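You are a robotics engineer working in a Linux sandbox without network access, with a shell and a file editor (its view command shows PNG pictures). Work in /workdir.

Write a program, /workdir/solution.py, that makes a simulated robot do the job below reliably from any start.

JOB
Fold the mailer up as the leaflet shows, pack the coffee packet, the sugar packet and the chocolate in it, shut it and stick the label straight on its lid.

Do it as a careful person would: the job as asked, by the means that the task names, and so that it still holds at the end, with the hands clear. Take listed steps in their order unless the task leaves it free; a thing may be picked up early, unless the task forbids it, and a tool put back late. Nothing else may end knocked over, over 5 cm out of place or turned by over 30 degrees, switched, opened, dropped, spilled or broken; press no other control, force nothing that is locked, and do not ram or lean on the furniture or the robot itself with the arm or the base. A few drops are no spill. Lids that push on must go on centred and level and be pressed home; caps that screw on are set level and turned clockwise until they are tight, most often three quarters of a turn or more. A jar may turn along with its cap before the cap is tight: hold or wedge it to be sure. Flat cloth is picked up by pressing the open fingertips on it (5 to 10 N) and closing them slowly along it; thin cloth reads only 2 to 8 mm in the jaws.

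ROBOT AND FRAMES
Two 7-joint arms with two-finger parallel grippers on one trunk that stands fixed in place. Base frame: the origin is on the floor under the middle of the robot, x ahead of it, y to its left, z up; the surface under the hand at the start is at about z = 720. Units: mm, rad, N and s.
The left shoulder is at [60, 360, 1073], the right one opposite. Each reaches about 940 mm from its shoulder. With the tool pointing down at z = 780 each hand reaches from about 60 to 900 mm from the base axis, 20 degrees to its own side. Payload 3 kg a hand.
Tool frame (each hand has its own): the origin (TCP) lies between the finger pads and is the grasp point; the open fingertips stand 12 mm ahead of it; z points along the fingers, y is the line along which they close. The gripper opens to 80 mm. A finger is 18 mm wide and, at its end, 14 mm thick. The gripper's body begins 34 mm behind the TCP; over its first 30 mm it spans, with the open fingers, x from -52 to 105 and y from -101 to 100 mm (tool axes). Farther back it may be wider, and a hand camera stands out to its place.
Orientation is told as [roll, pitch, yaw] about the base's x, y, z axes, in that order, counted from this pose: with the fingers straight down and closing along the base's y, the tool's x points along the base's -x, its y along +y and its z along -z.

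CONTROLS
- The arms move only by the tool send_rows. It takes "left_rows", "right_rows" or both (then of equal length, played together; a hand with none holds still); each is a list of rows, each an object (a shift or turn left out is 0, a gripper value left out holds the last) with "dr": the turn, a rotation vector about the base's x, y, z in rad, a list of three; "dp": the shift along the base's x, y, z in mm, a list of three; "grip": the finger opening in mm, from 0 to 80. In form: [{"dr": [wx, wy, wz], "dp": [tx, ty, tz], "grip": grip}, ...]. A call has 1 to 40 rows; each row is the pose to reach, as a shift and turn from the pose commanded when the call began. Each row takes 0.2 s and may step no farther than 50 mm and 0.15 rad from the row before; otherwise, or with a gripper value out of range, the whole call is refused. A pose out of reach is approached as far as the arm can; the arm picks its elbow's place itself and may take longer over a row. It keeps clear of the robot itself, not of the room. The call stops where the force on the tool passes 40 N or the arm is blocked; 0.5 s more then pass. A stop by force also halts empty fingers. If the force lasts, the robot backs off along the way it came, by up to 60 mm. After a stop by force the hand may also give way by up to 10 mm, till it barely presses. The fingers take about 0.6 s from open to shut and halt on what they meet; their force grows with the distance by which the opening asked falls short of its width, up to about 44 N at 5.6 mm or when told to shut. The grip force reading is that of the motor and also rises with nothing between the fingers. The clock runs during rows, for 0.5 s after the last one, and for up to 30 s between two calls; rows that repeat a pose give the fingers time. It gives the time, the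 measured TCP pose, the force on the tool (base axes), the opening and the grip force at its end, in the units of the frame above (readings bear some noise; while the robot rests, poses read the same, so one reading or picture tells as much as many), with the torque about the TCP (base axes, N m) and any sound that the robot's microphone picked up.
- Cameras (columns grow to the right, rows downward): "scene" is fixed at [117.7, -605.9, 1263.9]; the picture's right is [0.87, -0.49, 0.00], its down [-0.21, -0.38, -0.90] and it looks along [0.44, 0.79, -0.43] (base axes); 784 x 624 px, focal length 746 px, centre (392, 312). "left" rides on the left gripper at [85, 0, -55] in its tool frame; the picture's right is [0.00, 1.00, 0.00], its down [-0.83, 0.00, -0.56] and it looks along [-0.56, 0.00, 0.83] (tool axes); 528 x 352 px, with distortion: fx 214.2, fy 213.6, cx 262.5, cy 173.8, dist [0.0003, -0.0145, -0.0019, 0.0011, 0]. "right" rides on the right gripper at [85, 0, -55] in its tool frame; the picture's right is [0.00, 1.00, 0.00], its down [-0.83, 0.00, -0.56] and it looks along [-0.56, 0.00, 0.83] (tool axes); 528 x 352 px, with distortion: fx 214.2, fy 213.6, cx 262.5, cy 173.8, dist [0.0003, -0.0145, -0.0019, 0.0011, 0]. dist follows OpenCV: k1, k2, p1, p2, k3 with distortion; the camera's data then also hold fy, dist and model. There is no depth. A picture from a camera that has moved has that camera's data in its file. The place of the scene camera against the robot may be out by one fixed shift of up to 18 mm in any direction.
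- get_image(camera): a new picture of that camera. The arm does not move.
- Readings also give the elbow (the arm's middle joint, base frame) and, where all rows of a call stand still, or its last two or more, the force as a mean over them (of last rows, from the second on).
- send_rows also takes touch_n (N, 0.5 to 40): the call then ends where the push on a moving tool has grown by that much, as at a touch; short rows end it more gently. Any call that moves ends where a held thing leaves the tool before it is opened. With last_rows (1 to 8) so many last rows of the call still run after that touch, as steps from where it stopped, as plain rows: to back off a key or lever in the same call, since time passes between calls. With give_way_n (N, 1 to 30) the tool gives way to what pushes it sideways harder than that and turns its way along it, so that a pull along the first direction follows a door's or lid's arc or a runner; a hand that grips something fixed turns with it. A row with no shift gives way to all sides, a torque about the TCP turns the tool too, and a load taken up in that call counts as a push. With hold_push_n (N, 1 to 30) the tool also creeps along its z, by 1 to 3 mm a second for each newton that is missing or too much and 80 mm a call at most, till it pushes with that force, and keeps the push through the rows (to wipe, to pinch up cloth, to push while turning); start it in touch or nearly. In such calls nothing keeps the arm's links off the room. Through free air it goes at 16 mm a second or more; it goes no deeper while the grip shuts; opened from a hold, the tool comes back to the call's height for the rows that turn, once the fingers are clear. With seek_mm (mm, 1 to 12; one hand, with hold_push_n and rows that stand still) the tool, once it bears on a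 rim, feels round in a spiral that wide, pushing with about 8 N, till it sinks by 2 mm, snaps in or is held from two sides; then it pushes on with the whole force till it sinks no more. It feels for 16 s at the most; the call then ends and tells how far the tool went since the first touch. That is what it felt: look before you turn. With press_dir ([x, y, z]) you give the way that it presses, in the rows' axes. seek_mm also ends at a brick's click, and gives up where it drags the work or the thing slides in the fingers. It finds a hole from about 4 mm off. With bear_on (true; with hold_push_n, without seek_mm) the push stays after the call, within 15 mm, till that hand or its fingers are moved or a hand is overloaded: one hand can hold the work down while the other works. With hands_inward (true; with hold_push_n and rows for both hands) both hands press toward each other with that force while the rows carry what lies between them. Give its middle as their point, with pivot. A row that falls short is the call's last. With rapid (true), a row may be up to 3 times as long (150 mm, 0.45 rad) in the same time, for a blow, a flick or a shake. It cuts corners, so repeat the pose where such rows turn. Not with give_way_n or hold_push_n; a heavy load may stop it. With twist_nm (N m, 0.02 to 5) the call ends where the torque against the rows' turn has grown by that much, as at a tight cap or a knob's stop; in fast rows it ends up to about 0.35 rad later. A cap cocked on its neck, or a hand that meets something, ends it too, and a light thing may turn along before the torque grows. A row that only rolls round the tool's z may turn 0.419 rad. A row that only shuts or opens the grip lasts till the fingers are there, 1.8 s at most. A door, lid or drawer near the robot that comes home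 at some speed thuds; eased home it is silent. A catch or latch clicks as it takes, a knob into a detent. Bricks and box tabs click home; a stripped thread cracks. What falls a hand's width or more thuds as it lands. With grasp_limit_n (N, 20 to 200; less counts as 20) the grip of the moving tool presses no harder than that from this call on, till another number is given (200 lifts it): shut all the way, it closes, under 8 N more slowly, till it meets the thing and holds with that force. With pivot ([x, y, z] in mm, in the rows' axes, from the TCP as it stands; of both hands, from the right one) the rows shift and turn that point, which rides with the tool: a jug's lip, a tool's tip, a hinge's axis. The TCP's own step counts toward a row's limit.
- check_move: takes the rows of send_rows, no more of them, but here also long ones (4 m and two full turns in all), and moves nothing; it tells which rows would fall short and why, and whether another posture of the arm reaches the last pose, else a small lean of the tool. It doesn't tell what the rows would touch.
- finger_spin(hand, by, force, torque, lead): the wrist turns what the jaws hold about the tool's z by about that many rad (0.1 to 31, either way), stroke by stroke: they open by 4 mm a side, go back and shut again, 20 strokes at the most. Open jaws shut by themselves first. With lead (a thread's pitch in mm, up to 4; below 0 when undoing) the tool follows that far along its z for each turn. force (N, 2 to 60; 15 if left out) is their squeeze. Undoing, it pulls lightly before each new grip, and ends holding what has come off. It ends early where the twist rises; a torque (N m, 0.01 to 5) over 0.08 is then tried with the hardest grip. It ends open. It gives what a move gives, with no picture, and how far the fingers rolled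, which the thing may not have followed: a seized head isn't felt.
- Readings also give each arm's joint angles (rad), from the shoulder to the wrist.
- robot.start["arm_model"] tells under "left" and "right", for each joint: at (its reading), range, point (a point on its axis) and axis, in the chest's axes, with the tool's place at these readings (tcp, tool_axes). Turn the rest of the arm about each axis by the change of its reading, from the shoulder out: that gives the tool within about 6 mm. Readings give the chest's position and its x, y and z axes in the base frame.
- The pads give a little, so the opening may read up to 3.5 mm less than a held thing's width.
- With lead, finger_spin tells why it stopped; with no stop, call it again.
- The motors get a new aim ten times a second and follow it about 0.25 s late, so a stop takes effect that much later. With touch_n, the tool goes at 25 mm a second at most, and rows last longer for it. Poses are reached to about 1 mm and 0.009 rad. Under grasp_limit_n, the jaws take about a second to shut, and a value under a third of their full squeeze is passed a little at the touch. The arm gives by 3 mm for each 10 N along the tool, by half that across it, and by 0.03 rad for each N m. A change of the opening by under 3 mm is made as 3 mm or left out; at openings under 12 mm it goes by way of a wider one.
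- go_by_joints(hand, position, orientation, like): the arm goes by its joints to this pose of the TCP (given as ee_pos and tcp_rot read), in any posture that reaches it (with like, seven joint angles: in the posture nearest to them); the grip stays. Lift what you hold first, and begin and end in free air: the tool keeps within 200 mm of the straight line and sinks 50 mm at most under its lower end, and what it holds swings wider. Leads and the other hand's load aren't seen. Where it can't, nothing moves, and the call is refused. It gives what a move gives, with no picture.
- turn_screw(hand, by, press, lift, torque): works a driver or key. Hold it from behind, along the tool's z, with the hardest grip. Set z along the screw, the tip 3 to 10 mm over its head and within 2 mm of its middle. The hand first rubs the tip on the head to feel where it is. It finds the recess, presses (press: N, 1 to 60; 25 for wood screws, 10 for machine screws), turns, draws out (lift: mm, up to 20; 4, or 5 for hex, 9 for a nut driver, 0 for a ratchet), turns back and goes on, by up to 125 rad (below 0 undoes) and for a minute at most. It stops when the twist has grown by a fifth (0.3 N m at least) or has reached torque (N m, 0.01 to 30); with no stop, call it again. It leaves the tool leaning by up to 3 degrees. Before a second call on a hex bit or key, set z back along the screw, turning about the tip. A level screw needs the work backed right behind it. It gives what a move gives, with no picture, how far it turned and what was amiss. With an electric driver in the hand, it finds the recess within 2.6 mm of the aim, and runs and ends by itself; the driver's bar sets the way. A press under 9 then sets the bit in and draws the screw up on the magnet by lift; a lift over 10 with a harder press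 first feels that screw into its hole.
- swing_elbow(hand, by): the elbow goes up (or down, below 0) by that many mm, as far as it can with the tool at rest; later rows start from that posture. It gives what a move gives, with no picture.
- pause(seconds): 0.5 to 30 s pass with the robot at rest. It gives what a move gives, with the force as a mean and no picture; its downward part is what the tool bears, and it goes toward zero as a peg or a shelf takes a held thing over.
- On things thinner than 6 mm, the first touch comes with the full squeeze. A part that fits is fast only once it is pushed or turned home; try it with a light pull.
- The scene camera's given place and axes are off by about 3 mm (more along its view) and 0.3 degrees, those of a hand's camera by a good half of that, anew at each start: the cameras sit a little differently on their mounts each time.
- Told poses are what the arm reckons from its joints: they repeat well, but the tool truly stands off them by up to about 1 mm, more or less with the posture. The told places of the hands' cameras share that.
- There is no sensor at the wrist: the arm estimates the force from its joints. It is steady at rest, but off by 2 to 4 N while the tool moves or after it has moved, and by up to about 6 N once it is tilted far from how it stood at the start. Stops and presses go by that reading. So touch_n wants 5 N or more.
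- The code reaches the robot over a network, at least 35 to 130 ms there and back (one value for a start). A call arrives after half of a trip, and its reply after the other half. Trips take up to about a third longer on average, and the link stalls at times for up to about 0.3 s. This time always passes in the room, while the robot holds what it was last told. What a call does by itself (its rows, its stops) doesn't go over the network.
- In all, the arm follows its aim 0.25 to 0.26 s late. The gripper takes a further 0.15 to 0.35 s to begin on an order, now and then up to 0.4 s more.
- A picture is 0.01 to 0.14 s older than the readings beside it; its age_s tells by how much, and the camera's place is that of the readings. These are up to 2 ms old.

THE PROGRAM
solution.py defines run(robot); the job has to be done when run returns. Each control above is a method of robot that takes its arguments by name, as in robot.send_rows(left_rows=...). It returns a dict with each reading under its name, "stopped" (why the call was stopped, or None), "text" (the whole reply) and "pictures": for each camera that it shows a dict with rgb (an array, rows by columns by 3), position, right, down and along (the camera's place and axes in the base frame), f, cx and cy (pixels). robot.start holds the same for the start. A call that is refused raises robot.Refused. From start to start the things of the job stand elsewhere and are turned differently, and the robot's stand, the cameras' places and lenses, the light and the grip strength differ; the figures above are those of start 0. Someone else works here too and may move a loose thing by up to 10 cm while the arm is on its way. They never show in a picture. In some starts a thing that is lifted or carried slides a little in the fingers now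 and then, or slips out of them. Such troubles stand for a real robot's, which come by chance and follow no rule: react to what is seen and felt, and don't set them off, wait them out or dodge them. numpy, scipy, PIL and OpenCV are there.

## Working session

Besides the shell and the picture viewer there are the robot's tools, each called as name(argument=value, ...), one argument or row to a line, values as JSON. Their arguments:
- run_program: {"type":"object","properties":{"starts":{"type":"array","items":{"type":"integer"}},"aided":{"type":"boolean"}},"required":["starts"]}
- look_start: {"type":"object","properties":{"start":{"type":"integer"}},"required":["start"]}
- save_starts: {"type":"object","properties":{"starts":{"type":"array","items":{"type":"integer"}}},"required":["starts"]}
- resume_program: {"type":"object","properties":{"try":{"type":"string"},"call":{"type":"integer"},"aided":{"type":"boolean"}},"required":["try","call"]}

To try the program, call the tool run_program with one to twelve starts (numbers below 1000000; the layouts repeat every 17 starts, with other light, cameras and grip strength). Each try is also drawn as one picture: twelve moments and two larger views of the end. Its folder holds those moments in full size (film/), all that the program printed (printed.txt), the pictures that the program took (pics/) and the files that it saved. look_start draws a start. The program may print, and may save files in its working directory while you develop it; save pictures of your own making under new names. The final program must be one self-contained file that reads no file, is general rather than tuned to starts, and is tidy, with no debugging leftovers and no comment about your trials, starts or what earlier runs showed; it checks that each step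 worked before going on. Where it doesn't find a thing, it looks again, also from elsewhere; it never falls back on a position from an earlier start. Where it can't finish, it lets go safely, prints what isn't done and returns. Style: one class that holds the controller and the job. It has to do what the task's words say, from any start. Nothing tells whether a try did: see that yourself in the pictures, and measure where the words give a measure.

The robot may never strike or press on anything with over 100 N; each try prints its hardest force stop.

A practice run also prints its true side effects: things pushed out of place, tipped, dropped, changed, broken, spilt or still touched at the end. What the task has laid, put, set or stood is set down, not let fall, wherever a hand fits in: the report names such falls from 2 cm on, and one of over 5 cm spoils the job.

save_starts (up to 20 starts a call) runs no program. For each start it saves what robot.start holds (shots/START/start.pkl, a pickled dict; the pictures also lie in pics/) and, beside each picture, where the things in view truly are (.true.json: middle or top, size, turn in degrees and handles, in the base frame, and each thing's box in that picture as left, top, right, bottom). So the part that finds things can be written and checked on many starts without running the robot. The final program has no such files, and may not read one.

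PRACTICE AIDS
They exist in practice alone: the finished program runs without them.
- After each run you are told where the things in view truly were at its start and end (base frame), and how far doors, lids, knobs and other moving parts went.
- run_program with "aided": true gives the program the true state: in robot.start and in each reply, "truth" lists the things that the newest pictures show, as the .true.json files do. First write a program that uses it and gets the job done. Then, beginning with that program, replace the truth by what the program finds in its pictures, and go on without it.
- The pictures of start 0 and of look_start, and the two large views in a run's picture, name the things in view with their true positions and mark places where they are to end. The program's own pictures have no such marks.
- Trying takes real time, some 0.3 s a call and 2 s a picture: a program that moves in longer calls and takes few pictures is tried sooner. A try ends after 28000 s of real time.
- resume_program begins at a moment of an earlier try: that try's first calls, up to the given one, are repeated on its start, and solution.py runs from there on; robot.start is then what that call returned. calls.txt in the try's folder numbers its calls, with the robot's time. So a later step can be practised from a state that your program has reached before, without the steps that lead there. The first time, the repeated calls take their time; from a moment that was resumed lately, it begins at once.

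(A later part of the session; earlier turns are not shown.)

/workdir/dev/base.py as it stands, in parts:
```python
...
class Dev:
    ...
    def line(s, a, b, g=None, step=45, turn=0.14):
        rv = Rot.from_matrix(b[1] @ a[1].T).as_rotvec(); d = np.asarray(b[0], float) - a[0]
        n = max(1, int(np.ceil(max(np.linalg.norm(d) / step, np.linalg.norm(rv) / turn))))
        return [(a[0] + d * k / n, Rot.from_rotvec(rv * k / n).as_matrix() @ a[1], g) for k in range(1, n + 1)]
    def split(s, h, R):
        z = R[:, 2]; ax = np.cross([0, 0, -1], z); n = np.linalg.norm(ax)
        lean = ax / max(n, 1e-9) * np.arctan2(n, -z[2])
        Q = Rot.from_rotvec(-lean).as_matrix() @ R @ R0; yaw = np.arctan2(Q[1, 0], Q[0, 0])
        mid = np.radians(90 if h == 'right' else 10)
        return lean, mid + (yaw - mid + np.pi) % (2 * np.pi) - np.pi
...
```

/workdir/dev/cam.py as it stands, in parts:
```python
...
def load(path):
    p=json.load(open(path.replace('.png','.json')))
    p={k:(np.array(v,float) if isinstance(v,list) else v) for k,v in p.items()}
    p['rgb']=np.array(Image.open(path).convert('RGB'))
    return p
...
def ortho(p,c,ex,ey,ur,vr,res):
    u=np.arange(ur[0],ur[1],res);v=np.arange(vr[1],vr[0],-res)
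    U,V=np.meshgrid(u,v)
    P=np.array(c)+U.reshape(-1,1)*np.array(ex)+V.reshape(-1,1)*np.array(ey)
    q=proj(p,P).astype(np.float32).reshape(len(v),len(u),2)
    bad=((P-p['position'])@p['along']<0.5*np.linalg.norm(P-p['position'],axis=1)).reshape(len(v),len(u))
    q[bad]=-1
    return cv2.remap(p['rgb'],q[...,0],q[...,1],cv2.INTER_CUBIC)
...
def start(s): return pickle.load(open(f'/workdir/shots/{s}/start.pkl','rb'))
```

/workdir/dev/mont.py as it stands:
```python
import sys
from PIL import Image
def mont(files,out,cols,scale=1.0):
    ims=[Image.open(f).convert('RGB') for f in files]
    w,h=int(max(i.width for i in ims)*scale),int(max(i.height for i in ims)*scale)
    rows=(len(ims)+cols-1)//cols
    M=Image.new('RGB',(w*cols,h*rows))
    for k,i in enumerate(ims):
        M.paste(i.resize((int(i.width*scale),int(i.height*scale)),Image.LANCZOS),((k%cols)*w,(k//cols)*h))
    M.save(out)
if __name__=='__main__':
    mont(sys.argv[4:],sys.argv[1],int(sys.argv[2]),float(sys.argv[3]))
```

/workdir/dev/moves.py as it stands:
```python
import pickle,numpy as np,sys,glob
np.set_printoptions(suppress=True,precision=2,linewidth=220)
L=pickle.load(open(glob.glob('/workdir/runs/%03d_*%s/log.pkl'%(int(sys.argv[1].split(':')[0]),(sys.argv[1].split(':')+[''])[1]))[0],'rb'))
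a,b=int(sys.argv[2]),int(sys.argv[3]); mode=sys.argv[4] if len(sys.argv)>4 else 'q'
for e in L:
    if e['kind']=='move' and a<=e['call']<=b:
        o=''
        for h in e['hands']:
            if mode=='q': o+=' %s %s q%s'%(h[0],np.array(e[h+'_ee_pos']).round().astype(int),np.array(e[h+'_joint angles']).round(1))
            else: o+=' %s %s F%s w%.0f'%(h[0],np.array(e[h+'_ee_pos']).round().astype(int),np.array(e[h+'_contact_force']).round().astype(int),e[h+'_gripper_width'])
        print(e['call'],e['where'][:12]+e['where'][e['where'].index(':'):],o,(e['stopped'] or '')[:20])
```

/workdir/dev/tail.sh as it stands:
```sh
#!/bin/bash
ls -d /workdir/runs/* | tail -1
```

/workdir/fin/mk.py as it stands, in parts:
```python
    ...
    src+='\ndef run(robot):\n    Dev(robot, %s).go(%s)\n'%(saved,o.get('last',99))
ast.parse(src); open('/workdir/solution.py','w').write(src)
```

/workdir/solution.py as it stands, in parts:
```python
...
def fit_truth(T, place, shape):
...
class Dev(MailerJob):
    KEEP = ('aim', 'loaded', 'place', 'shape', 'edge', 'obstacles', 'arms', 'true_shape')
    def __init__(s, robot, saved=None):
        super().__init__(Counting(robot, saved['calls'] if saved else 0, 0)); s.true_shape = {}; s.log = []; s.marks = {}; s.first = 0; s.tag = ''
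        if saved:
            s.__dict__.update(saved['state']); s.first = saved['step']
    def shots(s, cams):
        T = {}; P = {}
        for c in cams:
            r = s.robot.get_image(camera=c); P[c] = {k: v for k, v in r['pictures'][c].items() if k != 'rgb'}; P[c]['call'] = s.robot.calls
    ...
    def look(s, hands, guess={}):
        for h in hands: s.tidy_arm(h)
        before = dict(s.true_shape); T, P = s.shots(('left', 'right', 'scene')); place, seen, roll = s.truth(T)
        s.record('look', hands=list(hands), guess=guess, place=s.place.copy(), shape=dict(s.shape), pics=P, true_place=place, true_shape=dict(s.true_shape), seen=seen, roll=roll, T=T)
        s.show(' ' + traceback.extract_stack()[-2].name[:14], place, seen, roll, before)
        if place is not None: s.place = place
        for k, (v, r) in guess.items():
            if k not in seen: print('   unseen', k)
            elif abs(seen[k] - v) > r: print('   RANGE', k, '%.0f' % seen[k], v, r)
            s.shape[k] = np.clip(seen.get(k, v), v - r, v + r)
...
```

resume_program(
  try="083_start0",
  call=144,
  aided=true,
)

```text
start 0: the program ran to its end; ended at 412 s after 53 calls; force stops 1, the hardest at 554 N; side effects: parcel front is still touched; picture: runs/084_start0/film.png
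truly, at the start (base frame, mm): mailer middle [459.0, 109.0, 721.0], turned -54.0 degrees; coffee packet middle [476.0, 484.0, 738.0], turned -85.0 degrees; mailer inside top [462.0, 111.0, 723.0], turned -54.0 degrees; sugar packet middle [564.0, 487.0, 737.0], turned -90.0 degrees; chocolate middle [652.0, 490.0, 736.0], turned -86.0 degrees; label middle [600.0, -202.0, 795.0], turned -71.0 degrees; mailer front wall middle [373.0, 48.0, 721.0], turned to 0.0 degrees (shut 90.0, open 0.0); mailer left back ear middle [464.0, 281.0, 721.0], turned to 0.0 degrees (shut 90.0, open 0.0); mailer left lid wing middle [557.0, 333.0, 721.0], turned to 0.0 degrees (shut 90.0, open 0.0); mailer right front ear middle [454.0, -62.0, 721.0], turned to -0.0 degrees (shut 90.0, open 0.0); order board middle [571.0, 487.0, 735.0], turned -88.0 degrees; mailer left inner wall middle [328.0, 291.0, 721.0], turned to 0.0 degrees (shut 90.0, open 0.0); mailer right outer wall middle [543.0, -9.0, 721.0], turned to 0.0 degrees (shut 90.0, open 0.0); mailer left wall top middle [351.0, 259.0, 721.0], turned to 0.0 degrees (shut 90.0, open 0.0); mailer left outer wall middle [374.0, 227.0, 721.0], turned to 0.0 degrees (shut 90.0, open 0.0); mailer left front ear middle [294.0, 159.0, 721.0], turned to -0.0 degrees (shut 90.0, open 0.0)
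truly, at the end (base frame, mm): mailer middle [420.0, -121.0, 757.0], turned -90.0 degrees; coffee packet middle [476.0, 484.0, 738.0], turned -85.0 degrees; sugar packet middle [564.0, 487.0, 737.0], turned -90.0 degrees; chocolate middle [652.0, 490.0, 736.0], turned -86.0 degrees; label middle [600.0, -202.0, 795.0], turned -71.0 degrees; mailer left front ear middle [404.0, -13.0, 806.0], turned to 85.1 degrees (shut 90.0, open 0.0); mailer front wall middle [378.0, -121.0, 822.0], turned to 90.0 degrees (shut 90.0, open 0.0); mailer left outer wall middle [419.0, 24.0, 757.0], turned to 0.1 degrees (shut 90.0, open 0.0); mailer left back ear middle [471.0, -11.0, 768.0], turned to 82.9 degrees (shut 90.0, open 0.0); mailer right inner wall middle [421.0, -345.0, 757.0], turned to 0.0 degrees (shut 90.0, open 0.0); mailer left wall top middle [419.0, 64.0, 757.0], turned to 0.1 degrees (shut 90.0, open 0.0); mailer right wall top middle [421.0, -305.0, 757.0], turned to -0.0 degrees (shut 90.0, open 0.0); mailer back wall middle [499.0, -120.0, 753.0], turned to 88.3 degrees (shut 90.0, open 0.0); mailer left inner wall middle [419.0, 104.0, 757.0], turned to -0.0 degrees (shut 90.0, open 0.0); mailer lid middle [548.0, -120.0, 844.0], turned to 5.2 degrees (shut 90.0, open 0.0); mailer right front ear middle [406.0, -228.0, 806.0], turned to 85.3 degrees (shut 90.0, open 0.0)
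truly, parts that move: mailer front wall turns from 90 (shut) to 0 (open) degrees: 0 at the start, -5.5 to 90.4 on the way, 90 at the end; mailer left back ear turns from 90 (shut) to 0 (open) degrees: 0 at the start, -20.9 to 149.3 on the way, 82.9 at the end; mailer left lid wing turns from 90 (shut) to 0 (open) degrees: 0 at the start, -94.4 to 20.9 on the way, -52.4 at the end; mailer right front ear turns from 90 (shut) to 0 (open) degrees: -0 at the start, -0 to 143.4 on the way, 85.3 at the end; mailer left inner wall turns from 90 (shut) to 0 (open) degrees: 0 at the start, 0 to 0 on the way, -0 at the end; mailer right outer wall turns from 90 (shut) to 0 (open) degrees: 0 at the start, -0.1 to 0.4 on the way, 0.1 at the end; mailer left wall top turns from 90 (shut) to 0 (open) degrees: 0 at the start, 0 to 0.1 on the way, 0.1 at the end; mailer left outer wall turns from 90 (shut) to 0 (open) degrees: 0 at the start, -0.6 to 0.1 on the way, 0.1 at the end
#5 c144
 fold_ears t307 c152 [ 410.9 -120.9  -89.7] 
   unseen right back ear
   tidy right [ 0.8  0.4 -1.   2.1  0.8  1.4 -2.1] -> [-1.1  0.5  1.1  2.1  0.1  1.2 -1.6] turn_wing_back
   tidy right [-2.4  0.7  2.4  2.7 -0.2  0.9 -1.4] -> [ 0.5 -0.6 -0.6  2.8 -0.   0.9 -1.6] turn_wing_back
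 turn_wing_back t352 c173 [ 411.7 -119.   -89.2] back=86 lid=6 tuck=-8 RW=-51
   RANGE lid 6 0 6
 fold_ears t405 c189 [ 411.2 -120.4  -89.6] back=72 RFE=85 RBE=89
#6 c189
 fold_side_wall t405 c192 [ 411.2 -120.4  -89.6] 
FAIL stopped in row 14 (right hand): the force on the tool passed its limit at 554 N (the readings are from after the stop); the commanded pose is now the measured one [('<lambda>', 854), ('fold_side_wall', 729), ('get_under_flap', 689), ('move', 452), ('travel', 448)]
 .fail t412 c197 [ 410.6 -120.6  -89.7] back=88 base=30
```

```bash
cd /workdir; python dev/moves.py 84 185 197; python - <<'E'
import pickle,numpy as np
L=pickle.load(open('/workdir/runs/084_start0/log.pkl','rb'))
e=[e for e in L if e['kind']=='move'][-1]; print('\n'.join(l for l in e['text'].split('\n') if not l.startswith(('left','chest'))))
E
ls runs/084_start0/film
```

```text
185 fold_ears:67:678  l [342 -46 774] q[ 0.5  0.5  0.3  2.5 -0.3  0.1 -0.4] r [ 380 -202  779] q[ 0.   0.3  0.5  2.8  0.8  0.  -0.1] 
186 fold_ears:67:679  r [ 420 -333 1010] q[ 0.5 -0.6 -0.6  2.7 -0.   0.9 -1.5] 
193 get_under_fl:686  l [386 -45 836] q[-0.1  0.6  0.8  2.1  0.   0.8 -0.8] 
194 get_under_fl:689  r [ 385 -439  819] q[ 0.5  0.2 -0.8  2.7  0.9  0.8 -1.2] stopped in row 14 (r
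time: 411.7
right_ee_pos: [384.7, -439.3, 819.0]
right_tcp_rot: [0.548, 0.005, -0.004]
right_contact_force: [-2.6, -2.3, 5.0]
right_wrist_torque: [0.28, 0.0, 0.1]
right_gripper_width: 9.4
right_gripper_force: 0.1
right_joint angles: [0.461, 0.169, -0.833, 2.709, 0.946, 0.812, -1.21]
right_elbow: [184.1, -366.1, 1374.9]
right joints allow a turn about the tool's z of: [3.316, -2.443]
stops so far: 1, the hardest at 554 N
stopped in row 14 (right hand): the force on the tool passed its limit at 554 N (the readings are from after the stop); the commanded pose is now the measured one
00_0s.png
01_24s.png
02_54s.png
03_72s.png
04_98s.png
05_122s.png
06_161s.png
07_222s.png
08_281s.png
09_326s.png
10_396s.png
11_412s.png
```

View /workdir/runs/084_start0/film.png

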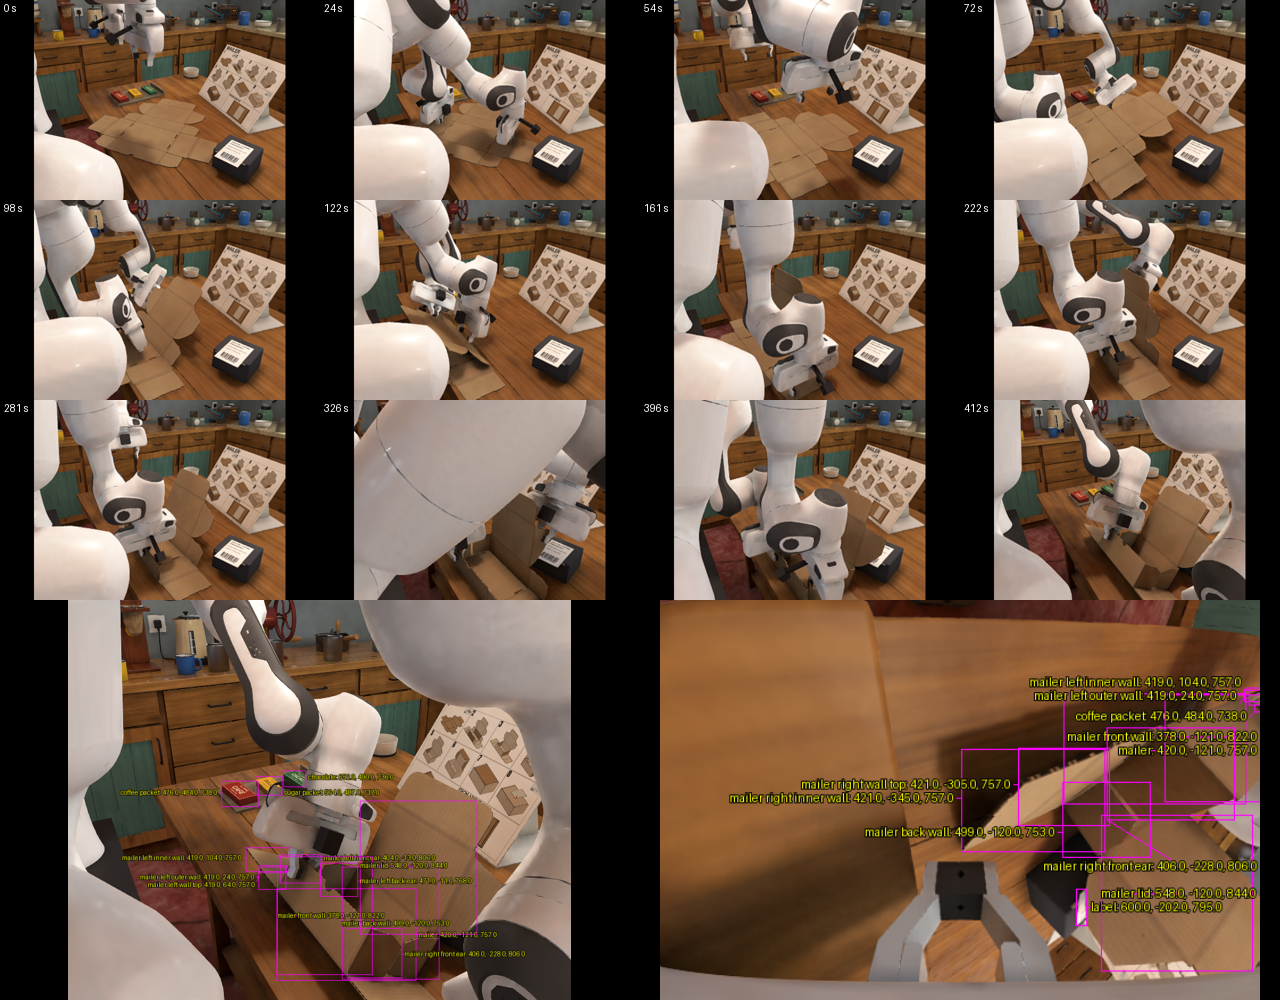

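```bash
cd /workdir; ls runs/083_start0/pics | head -30 | tr '\n' ' '; python dev/mont.py view/a.png 2 1.2 runs/083_start0/pics/005_right.png runs/083_start0/pics/009_right.png runs/083_start0/pics/002_left.png runs/083_start0/pics/008_left.png 2>&1 | tail -1
```

```text
000_left.json 000_left.png 000_right.json 000_right.png 000_scene.json 000_scene.png 002_left.json 002_left.png 003_left.json 003_left.png 004_left.json 004_left.png 005_right.json 005_right.png 009_left.json 009_left.png 010_right.json 010_right.png 011_scene.json 011_scene.png 014_left.json 014_left.png 015_right.json 015_right.png 016_scene.json 016_scene.png 027_left.json 027_left.png 028_right.json 028_right.png FileNotFoundError: [Errno 2] No such file or directory: 'runs/083_start0/pics/009_right.png'
```

```bash
cd /workdir; python dev/mont.py view/a.png 2 1.2 runs/083_start0/pics/005_right.png runs/083_start0/pics/010_right.png runs/083_start0/pics/002_left.png runs/083_start0/pics/009_left.png
```

```text
(no output)
```

View /workdir/view/a.png

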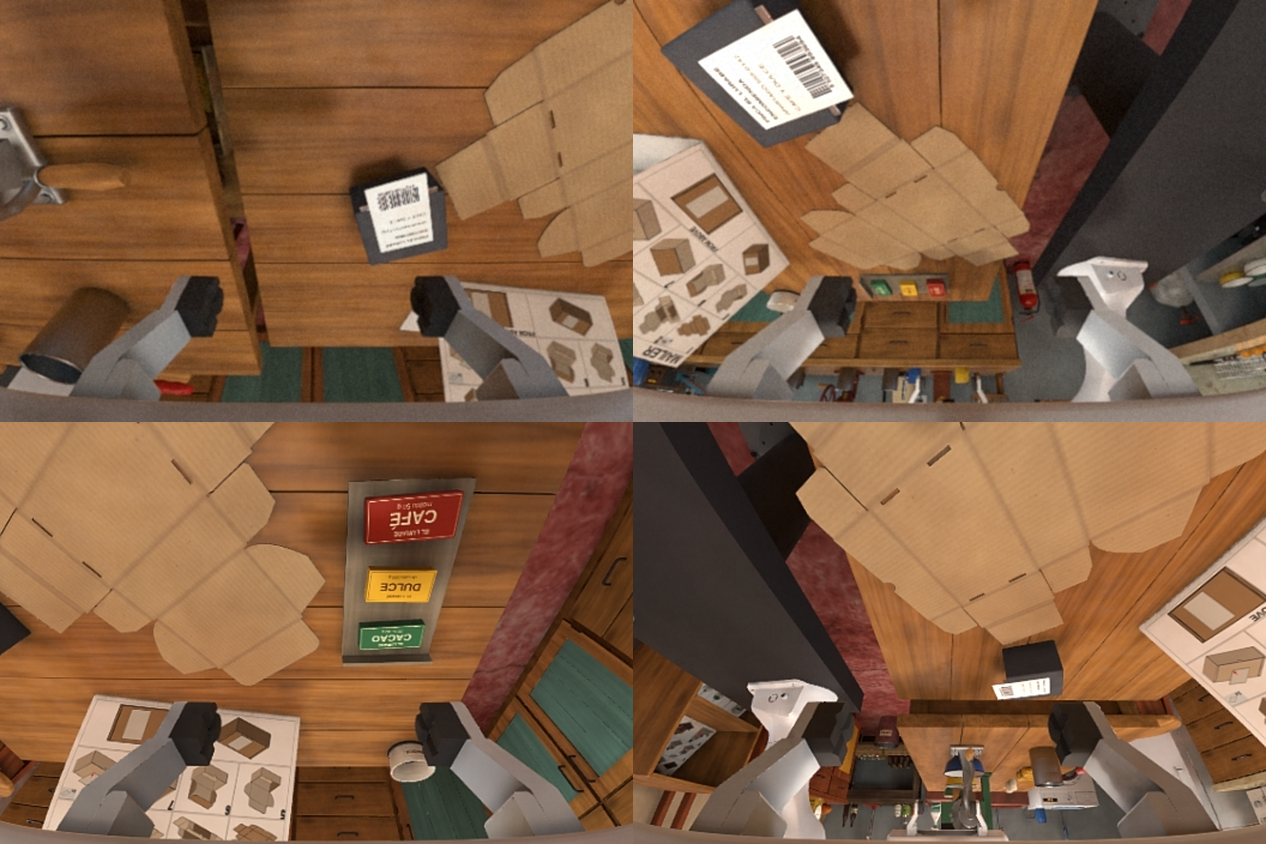

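```bash
cd /workdir; python - <<'E'
import sys; sys.path.insert(0,'dev'); import cam,numpy as np,cv2
from PIL import Image
tiles=[]
for n in range(17):
    s=cam.start(n); P={c:cam.load(f'shots/{n}/pics/000_{c}.png') for c in ('left','right')}
    im={c:cam.ortho(P[c],(0,0,720),(0,-1,0),(1,0,0),(-800,800),(100,1000),5) for c in P}
    t=np.hstack([im['left'][:,:160],im['right'][:,160:]]).copy()
    for y in (-600,-400,400,600): cv2.line(t,(160-y//5,170),(160-y//5,180),(0,255,255))
    cv2.putText(t,'%d  ry%.0f'%(n,s['right_ee_pos'][1]),(100,175),0,0.45,(255,255,255)); tiles.append(t)
tiles+=[tiles[0]*0]*3
Image.fromarray(np.vstack([np.hstack(tiles[k:k+4]) for k in range(0,20,4)])).save('view/a.png')
E
```

```text
(no output)
```

View /workdir/view/a.png

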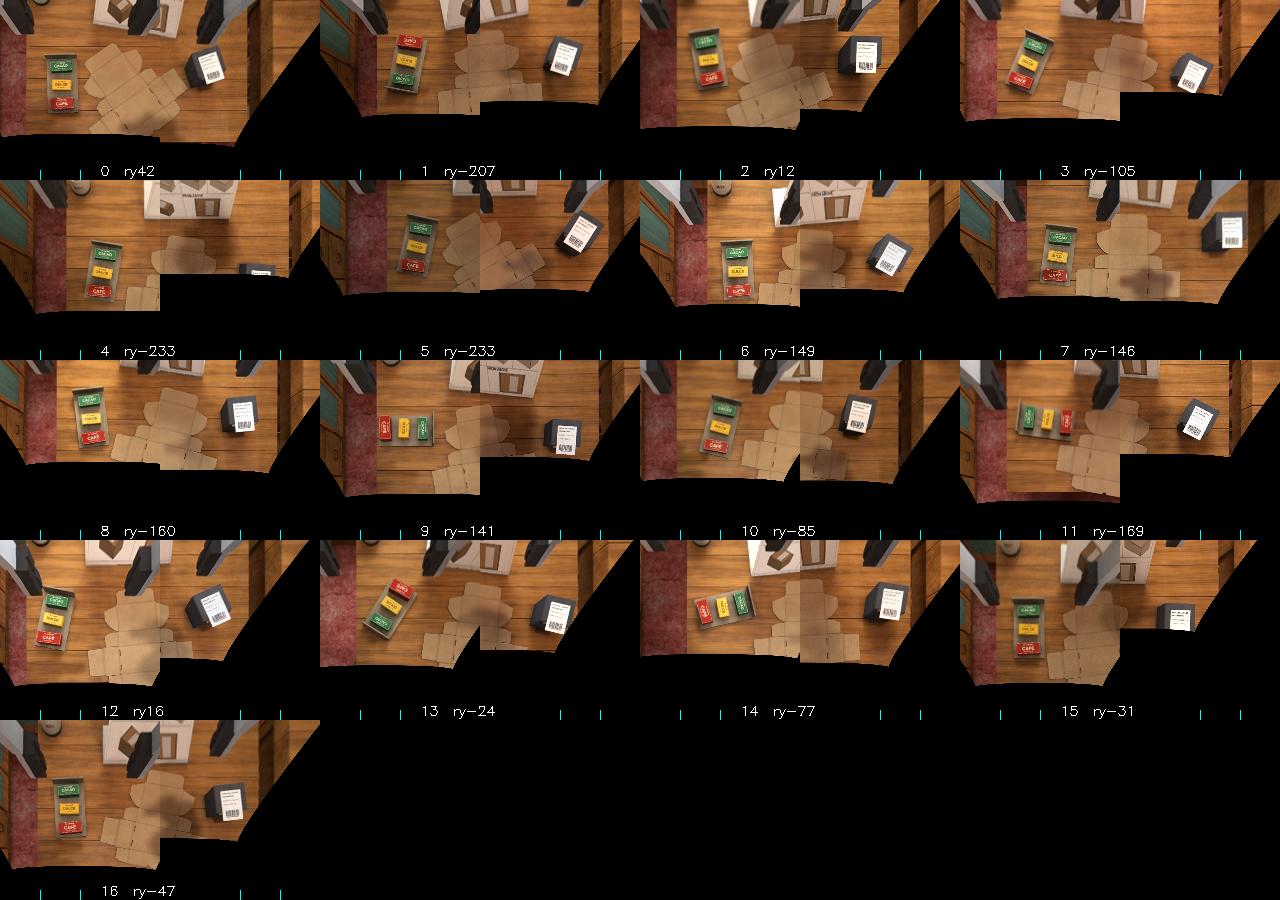

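```bash
cd /workdir; python - <<'E'
import sys; sys.path.insert(0,'dev'); import cam,numpy as np,cv2
np.set_printoptions(suppress=True,precision=1,linewidth=200)
a=cam.load('runs/083_start0/pics/005_right.png'); b=cam.load('runs/083_start0/pics/009_left.png'); c=cam.load('runs/083_start0/pics/002_left.png')
print('table right',cam.onz(a,np.array([(207,0),(262,345)])/1.2,720))
print('table left',cam.onz(c,np.array([(585,0),(462,298)])/1.2,720))
for z in (860,880,900,920,940):
    print(z,'A',cam.onz(a,np.array([(165,0),(240,370)])/1.2,z)[:,:2].ravel(),'B',cam.onz(b,np.array([(904-633,727-422),(1040-633,727-422)])/1.2,z)[:,:2].ravel())
from PIL import Image
out=[]
for n in (0,4,9,16):
  r=cam.load(f'shots/{n}/pics/000_scene.png'); out.append(cv2.resize(r['rgb'],(560,446)))
  print(n,r['position'])
Image.fromarray(np.vstack([np.hstack(out[:2]),np.hstack(out[2:])])).save('view/a.png')
E
```

```text
table right [[ 363.4 -435.6  720. ]
 [1074.  -458.7  720. ]]
table left [[377.2 671.1 720. ]
 [897.5 694.3 720. ]]
860 A [ 375.4 -417.9  893.7 -453.8] B [ 347.7 -247.5  638.9 -245.6]
880 A [ 377.2 -408.8  847.6 -441.4] B [ 358.3 -183.7  616.5 -182.1]
900 A [ 379.1 -399.6  801.5 -429. ] B [ 368.9 -120.   594.  -118.6]
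920 A [ 380.9 -390.5  755.3 -416.5] B [379.5 -56.3 571.6 -55. ]
940 A [ 382.7 -381.4  709.2 -404.1] B [390.2   7.4 549.2   8.5]
0 [ 117.7 -605.9 1263.9]
4 [ 177.3 -837.5 1250.5]
9 [  76.3 -712.5 1191.7]
16 [ 178.7 -718.4 1162.8]
```

```bash
cd /workdir; cat > dev/data.py <<'E'
"""dataset of looks with fitted truth"""
import sys,pickle,glob,os
exec(open('/workdir/solution.py').read())
def picture(p):
    q={k:(np.array(v,float) if isinstance(v,list) else v) for k,v in p.items() if k!='png'}
    q['rgb']=cv2.imdecode(np.frombuffer(p['png'],np.uint8),1); return q
def looks(lo=75,hi=999,kind='look'):
    out=[]
    for d in sorted(glob.glob('/workdir/runs/*')):
        n=int(os.path.basename(d)[:3])
        if lo<=n<=hi and os.path.exists(d+'/log.pkl'):
            if not os.path.exists(d+'/looks.pkl'):
                L=[e for e in pickle.load(open(d+'/log.pkl','rb')) if e['kind']!='move']; sh={}
                for k,e in enumerate(L):
                    e['id']='%s:%d'%(os.path.basename(d).replace('_start','s'),k)
                    if e['kind']=='look' and 'T' in e and n<83:
                        p,s_,_,_=fit_truth(e['T'],e['place'],e['true_shape']); e['true_place']=p; e['seen']=s_; e['true_shape']={**e['true_shape'],**s_}
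                pickle.dump(L,open(d+'/looks.pkl','wb'))
            out+=[e for e in pickle.load(open(d+'/looks.pkl','rb')) if e['kind']==kind]
    return out
def tile(ims,cols,name='a',scale=1):
    from PIL import Image
    ims=[cv2.resize(i,None,fx=scale,fy=scale,interpolation=cv2.INTER_AREA if scale<1 else cv2.INTER_CUBIC) for i in ims]; ims+=[ims[0]*0]*(-len(ims)%cols)
    Image.fromarray(np.vstack([np.hstack(ims[k:k+cols]) for k in range(0,len(ims),cols)])).save('/workdir/view/%s.png'%name)
E
python - <<'E'
import sys; sys.path.insert(0,'dev')
from data import *
L=looks(75,77)
print([(e['id'],e['tag'],e['hands'][0][0]+str(len(e['hands']))) for e in L])
sel=[];seen=set()
for e in L:
    im=picture(e['pics'][e['hands'][0]])['rgb'][:290].copy(); cv2.putText(im,'%s #%s'%(e['id'],e['tag']),(5,18),0,0.6,(255,255,255),2); sel.append(im)
tile(sel[3:],4,scale=0.72)
E
```

```text
[('075s7:4', 0, 'l2'), ('075s7:5', 0, 'l2'), ('075s7:6', 1, 'l2'), ('075s7:7', 1, 'l2'), ('075s7:8', 1, 'l2'), ('075s7:9', 1, 'r1'), ('075s7:10', 1, 'r1'), ('075s7:11', 1, 'r1'), ('075s7:12', 1, 'l2'), ('075s7:13', 2, 'l2'), ('075s7:14', 3, 'l1'), ('076s7:0', 3, 'l1'), ('076s7:1', 3, 'l1'), ('076s7:2', 3, 'l1'), ('076s7:3', 5, 'r1'), ('076s7:4', 5, 'r1'), ('076s7:5', 5, 'r1'), ('076s7:6', 6, 'r1'), ('076s7:7', 6, 'r1'), ('077s7:0', 6, 'r1'), ('077s7:1', 6, 'r1'), ('077s7:2', 6, 'r1'), ('077s7:3', 6, 'r1'), ('077s7:4', 8, 'l1'), ('077s7:5', 8, 'l1'), ('077s7:6', 8, 'l1'), ('077s7:7', 9, 'l2'), ('077s7:11', 13, 'l2'), ('077s7:12', 13, 'l1'), ('077s7:13', 13, 'r1'), ('077s7:14', 13, 'l1'), ('077s7:15', 13, 'l2'), ('077s7:17', 14, 'l2')]
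```

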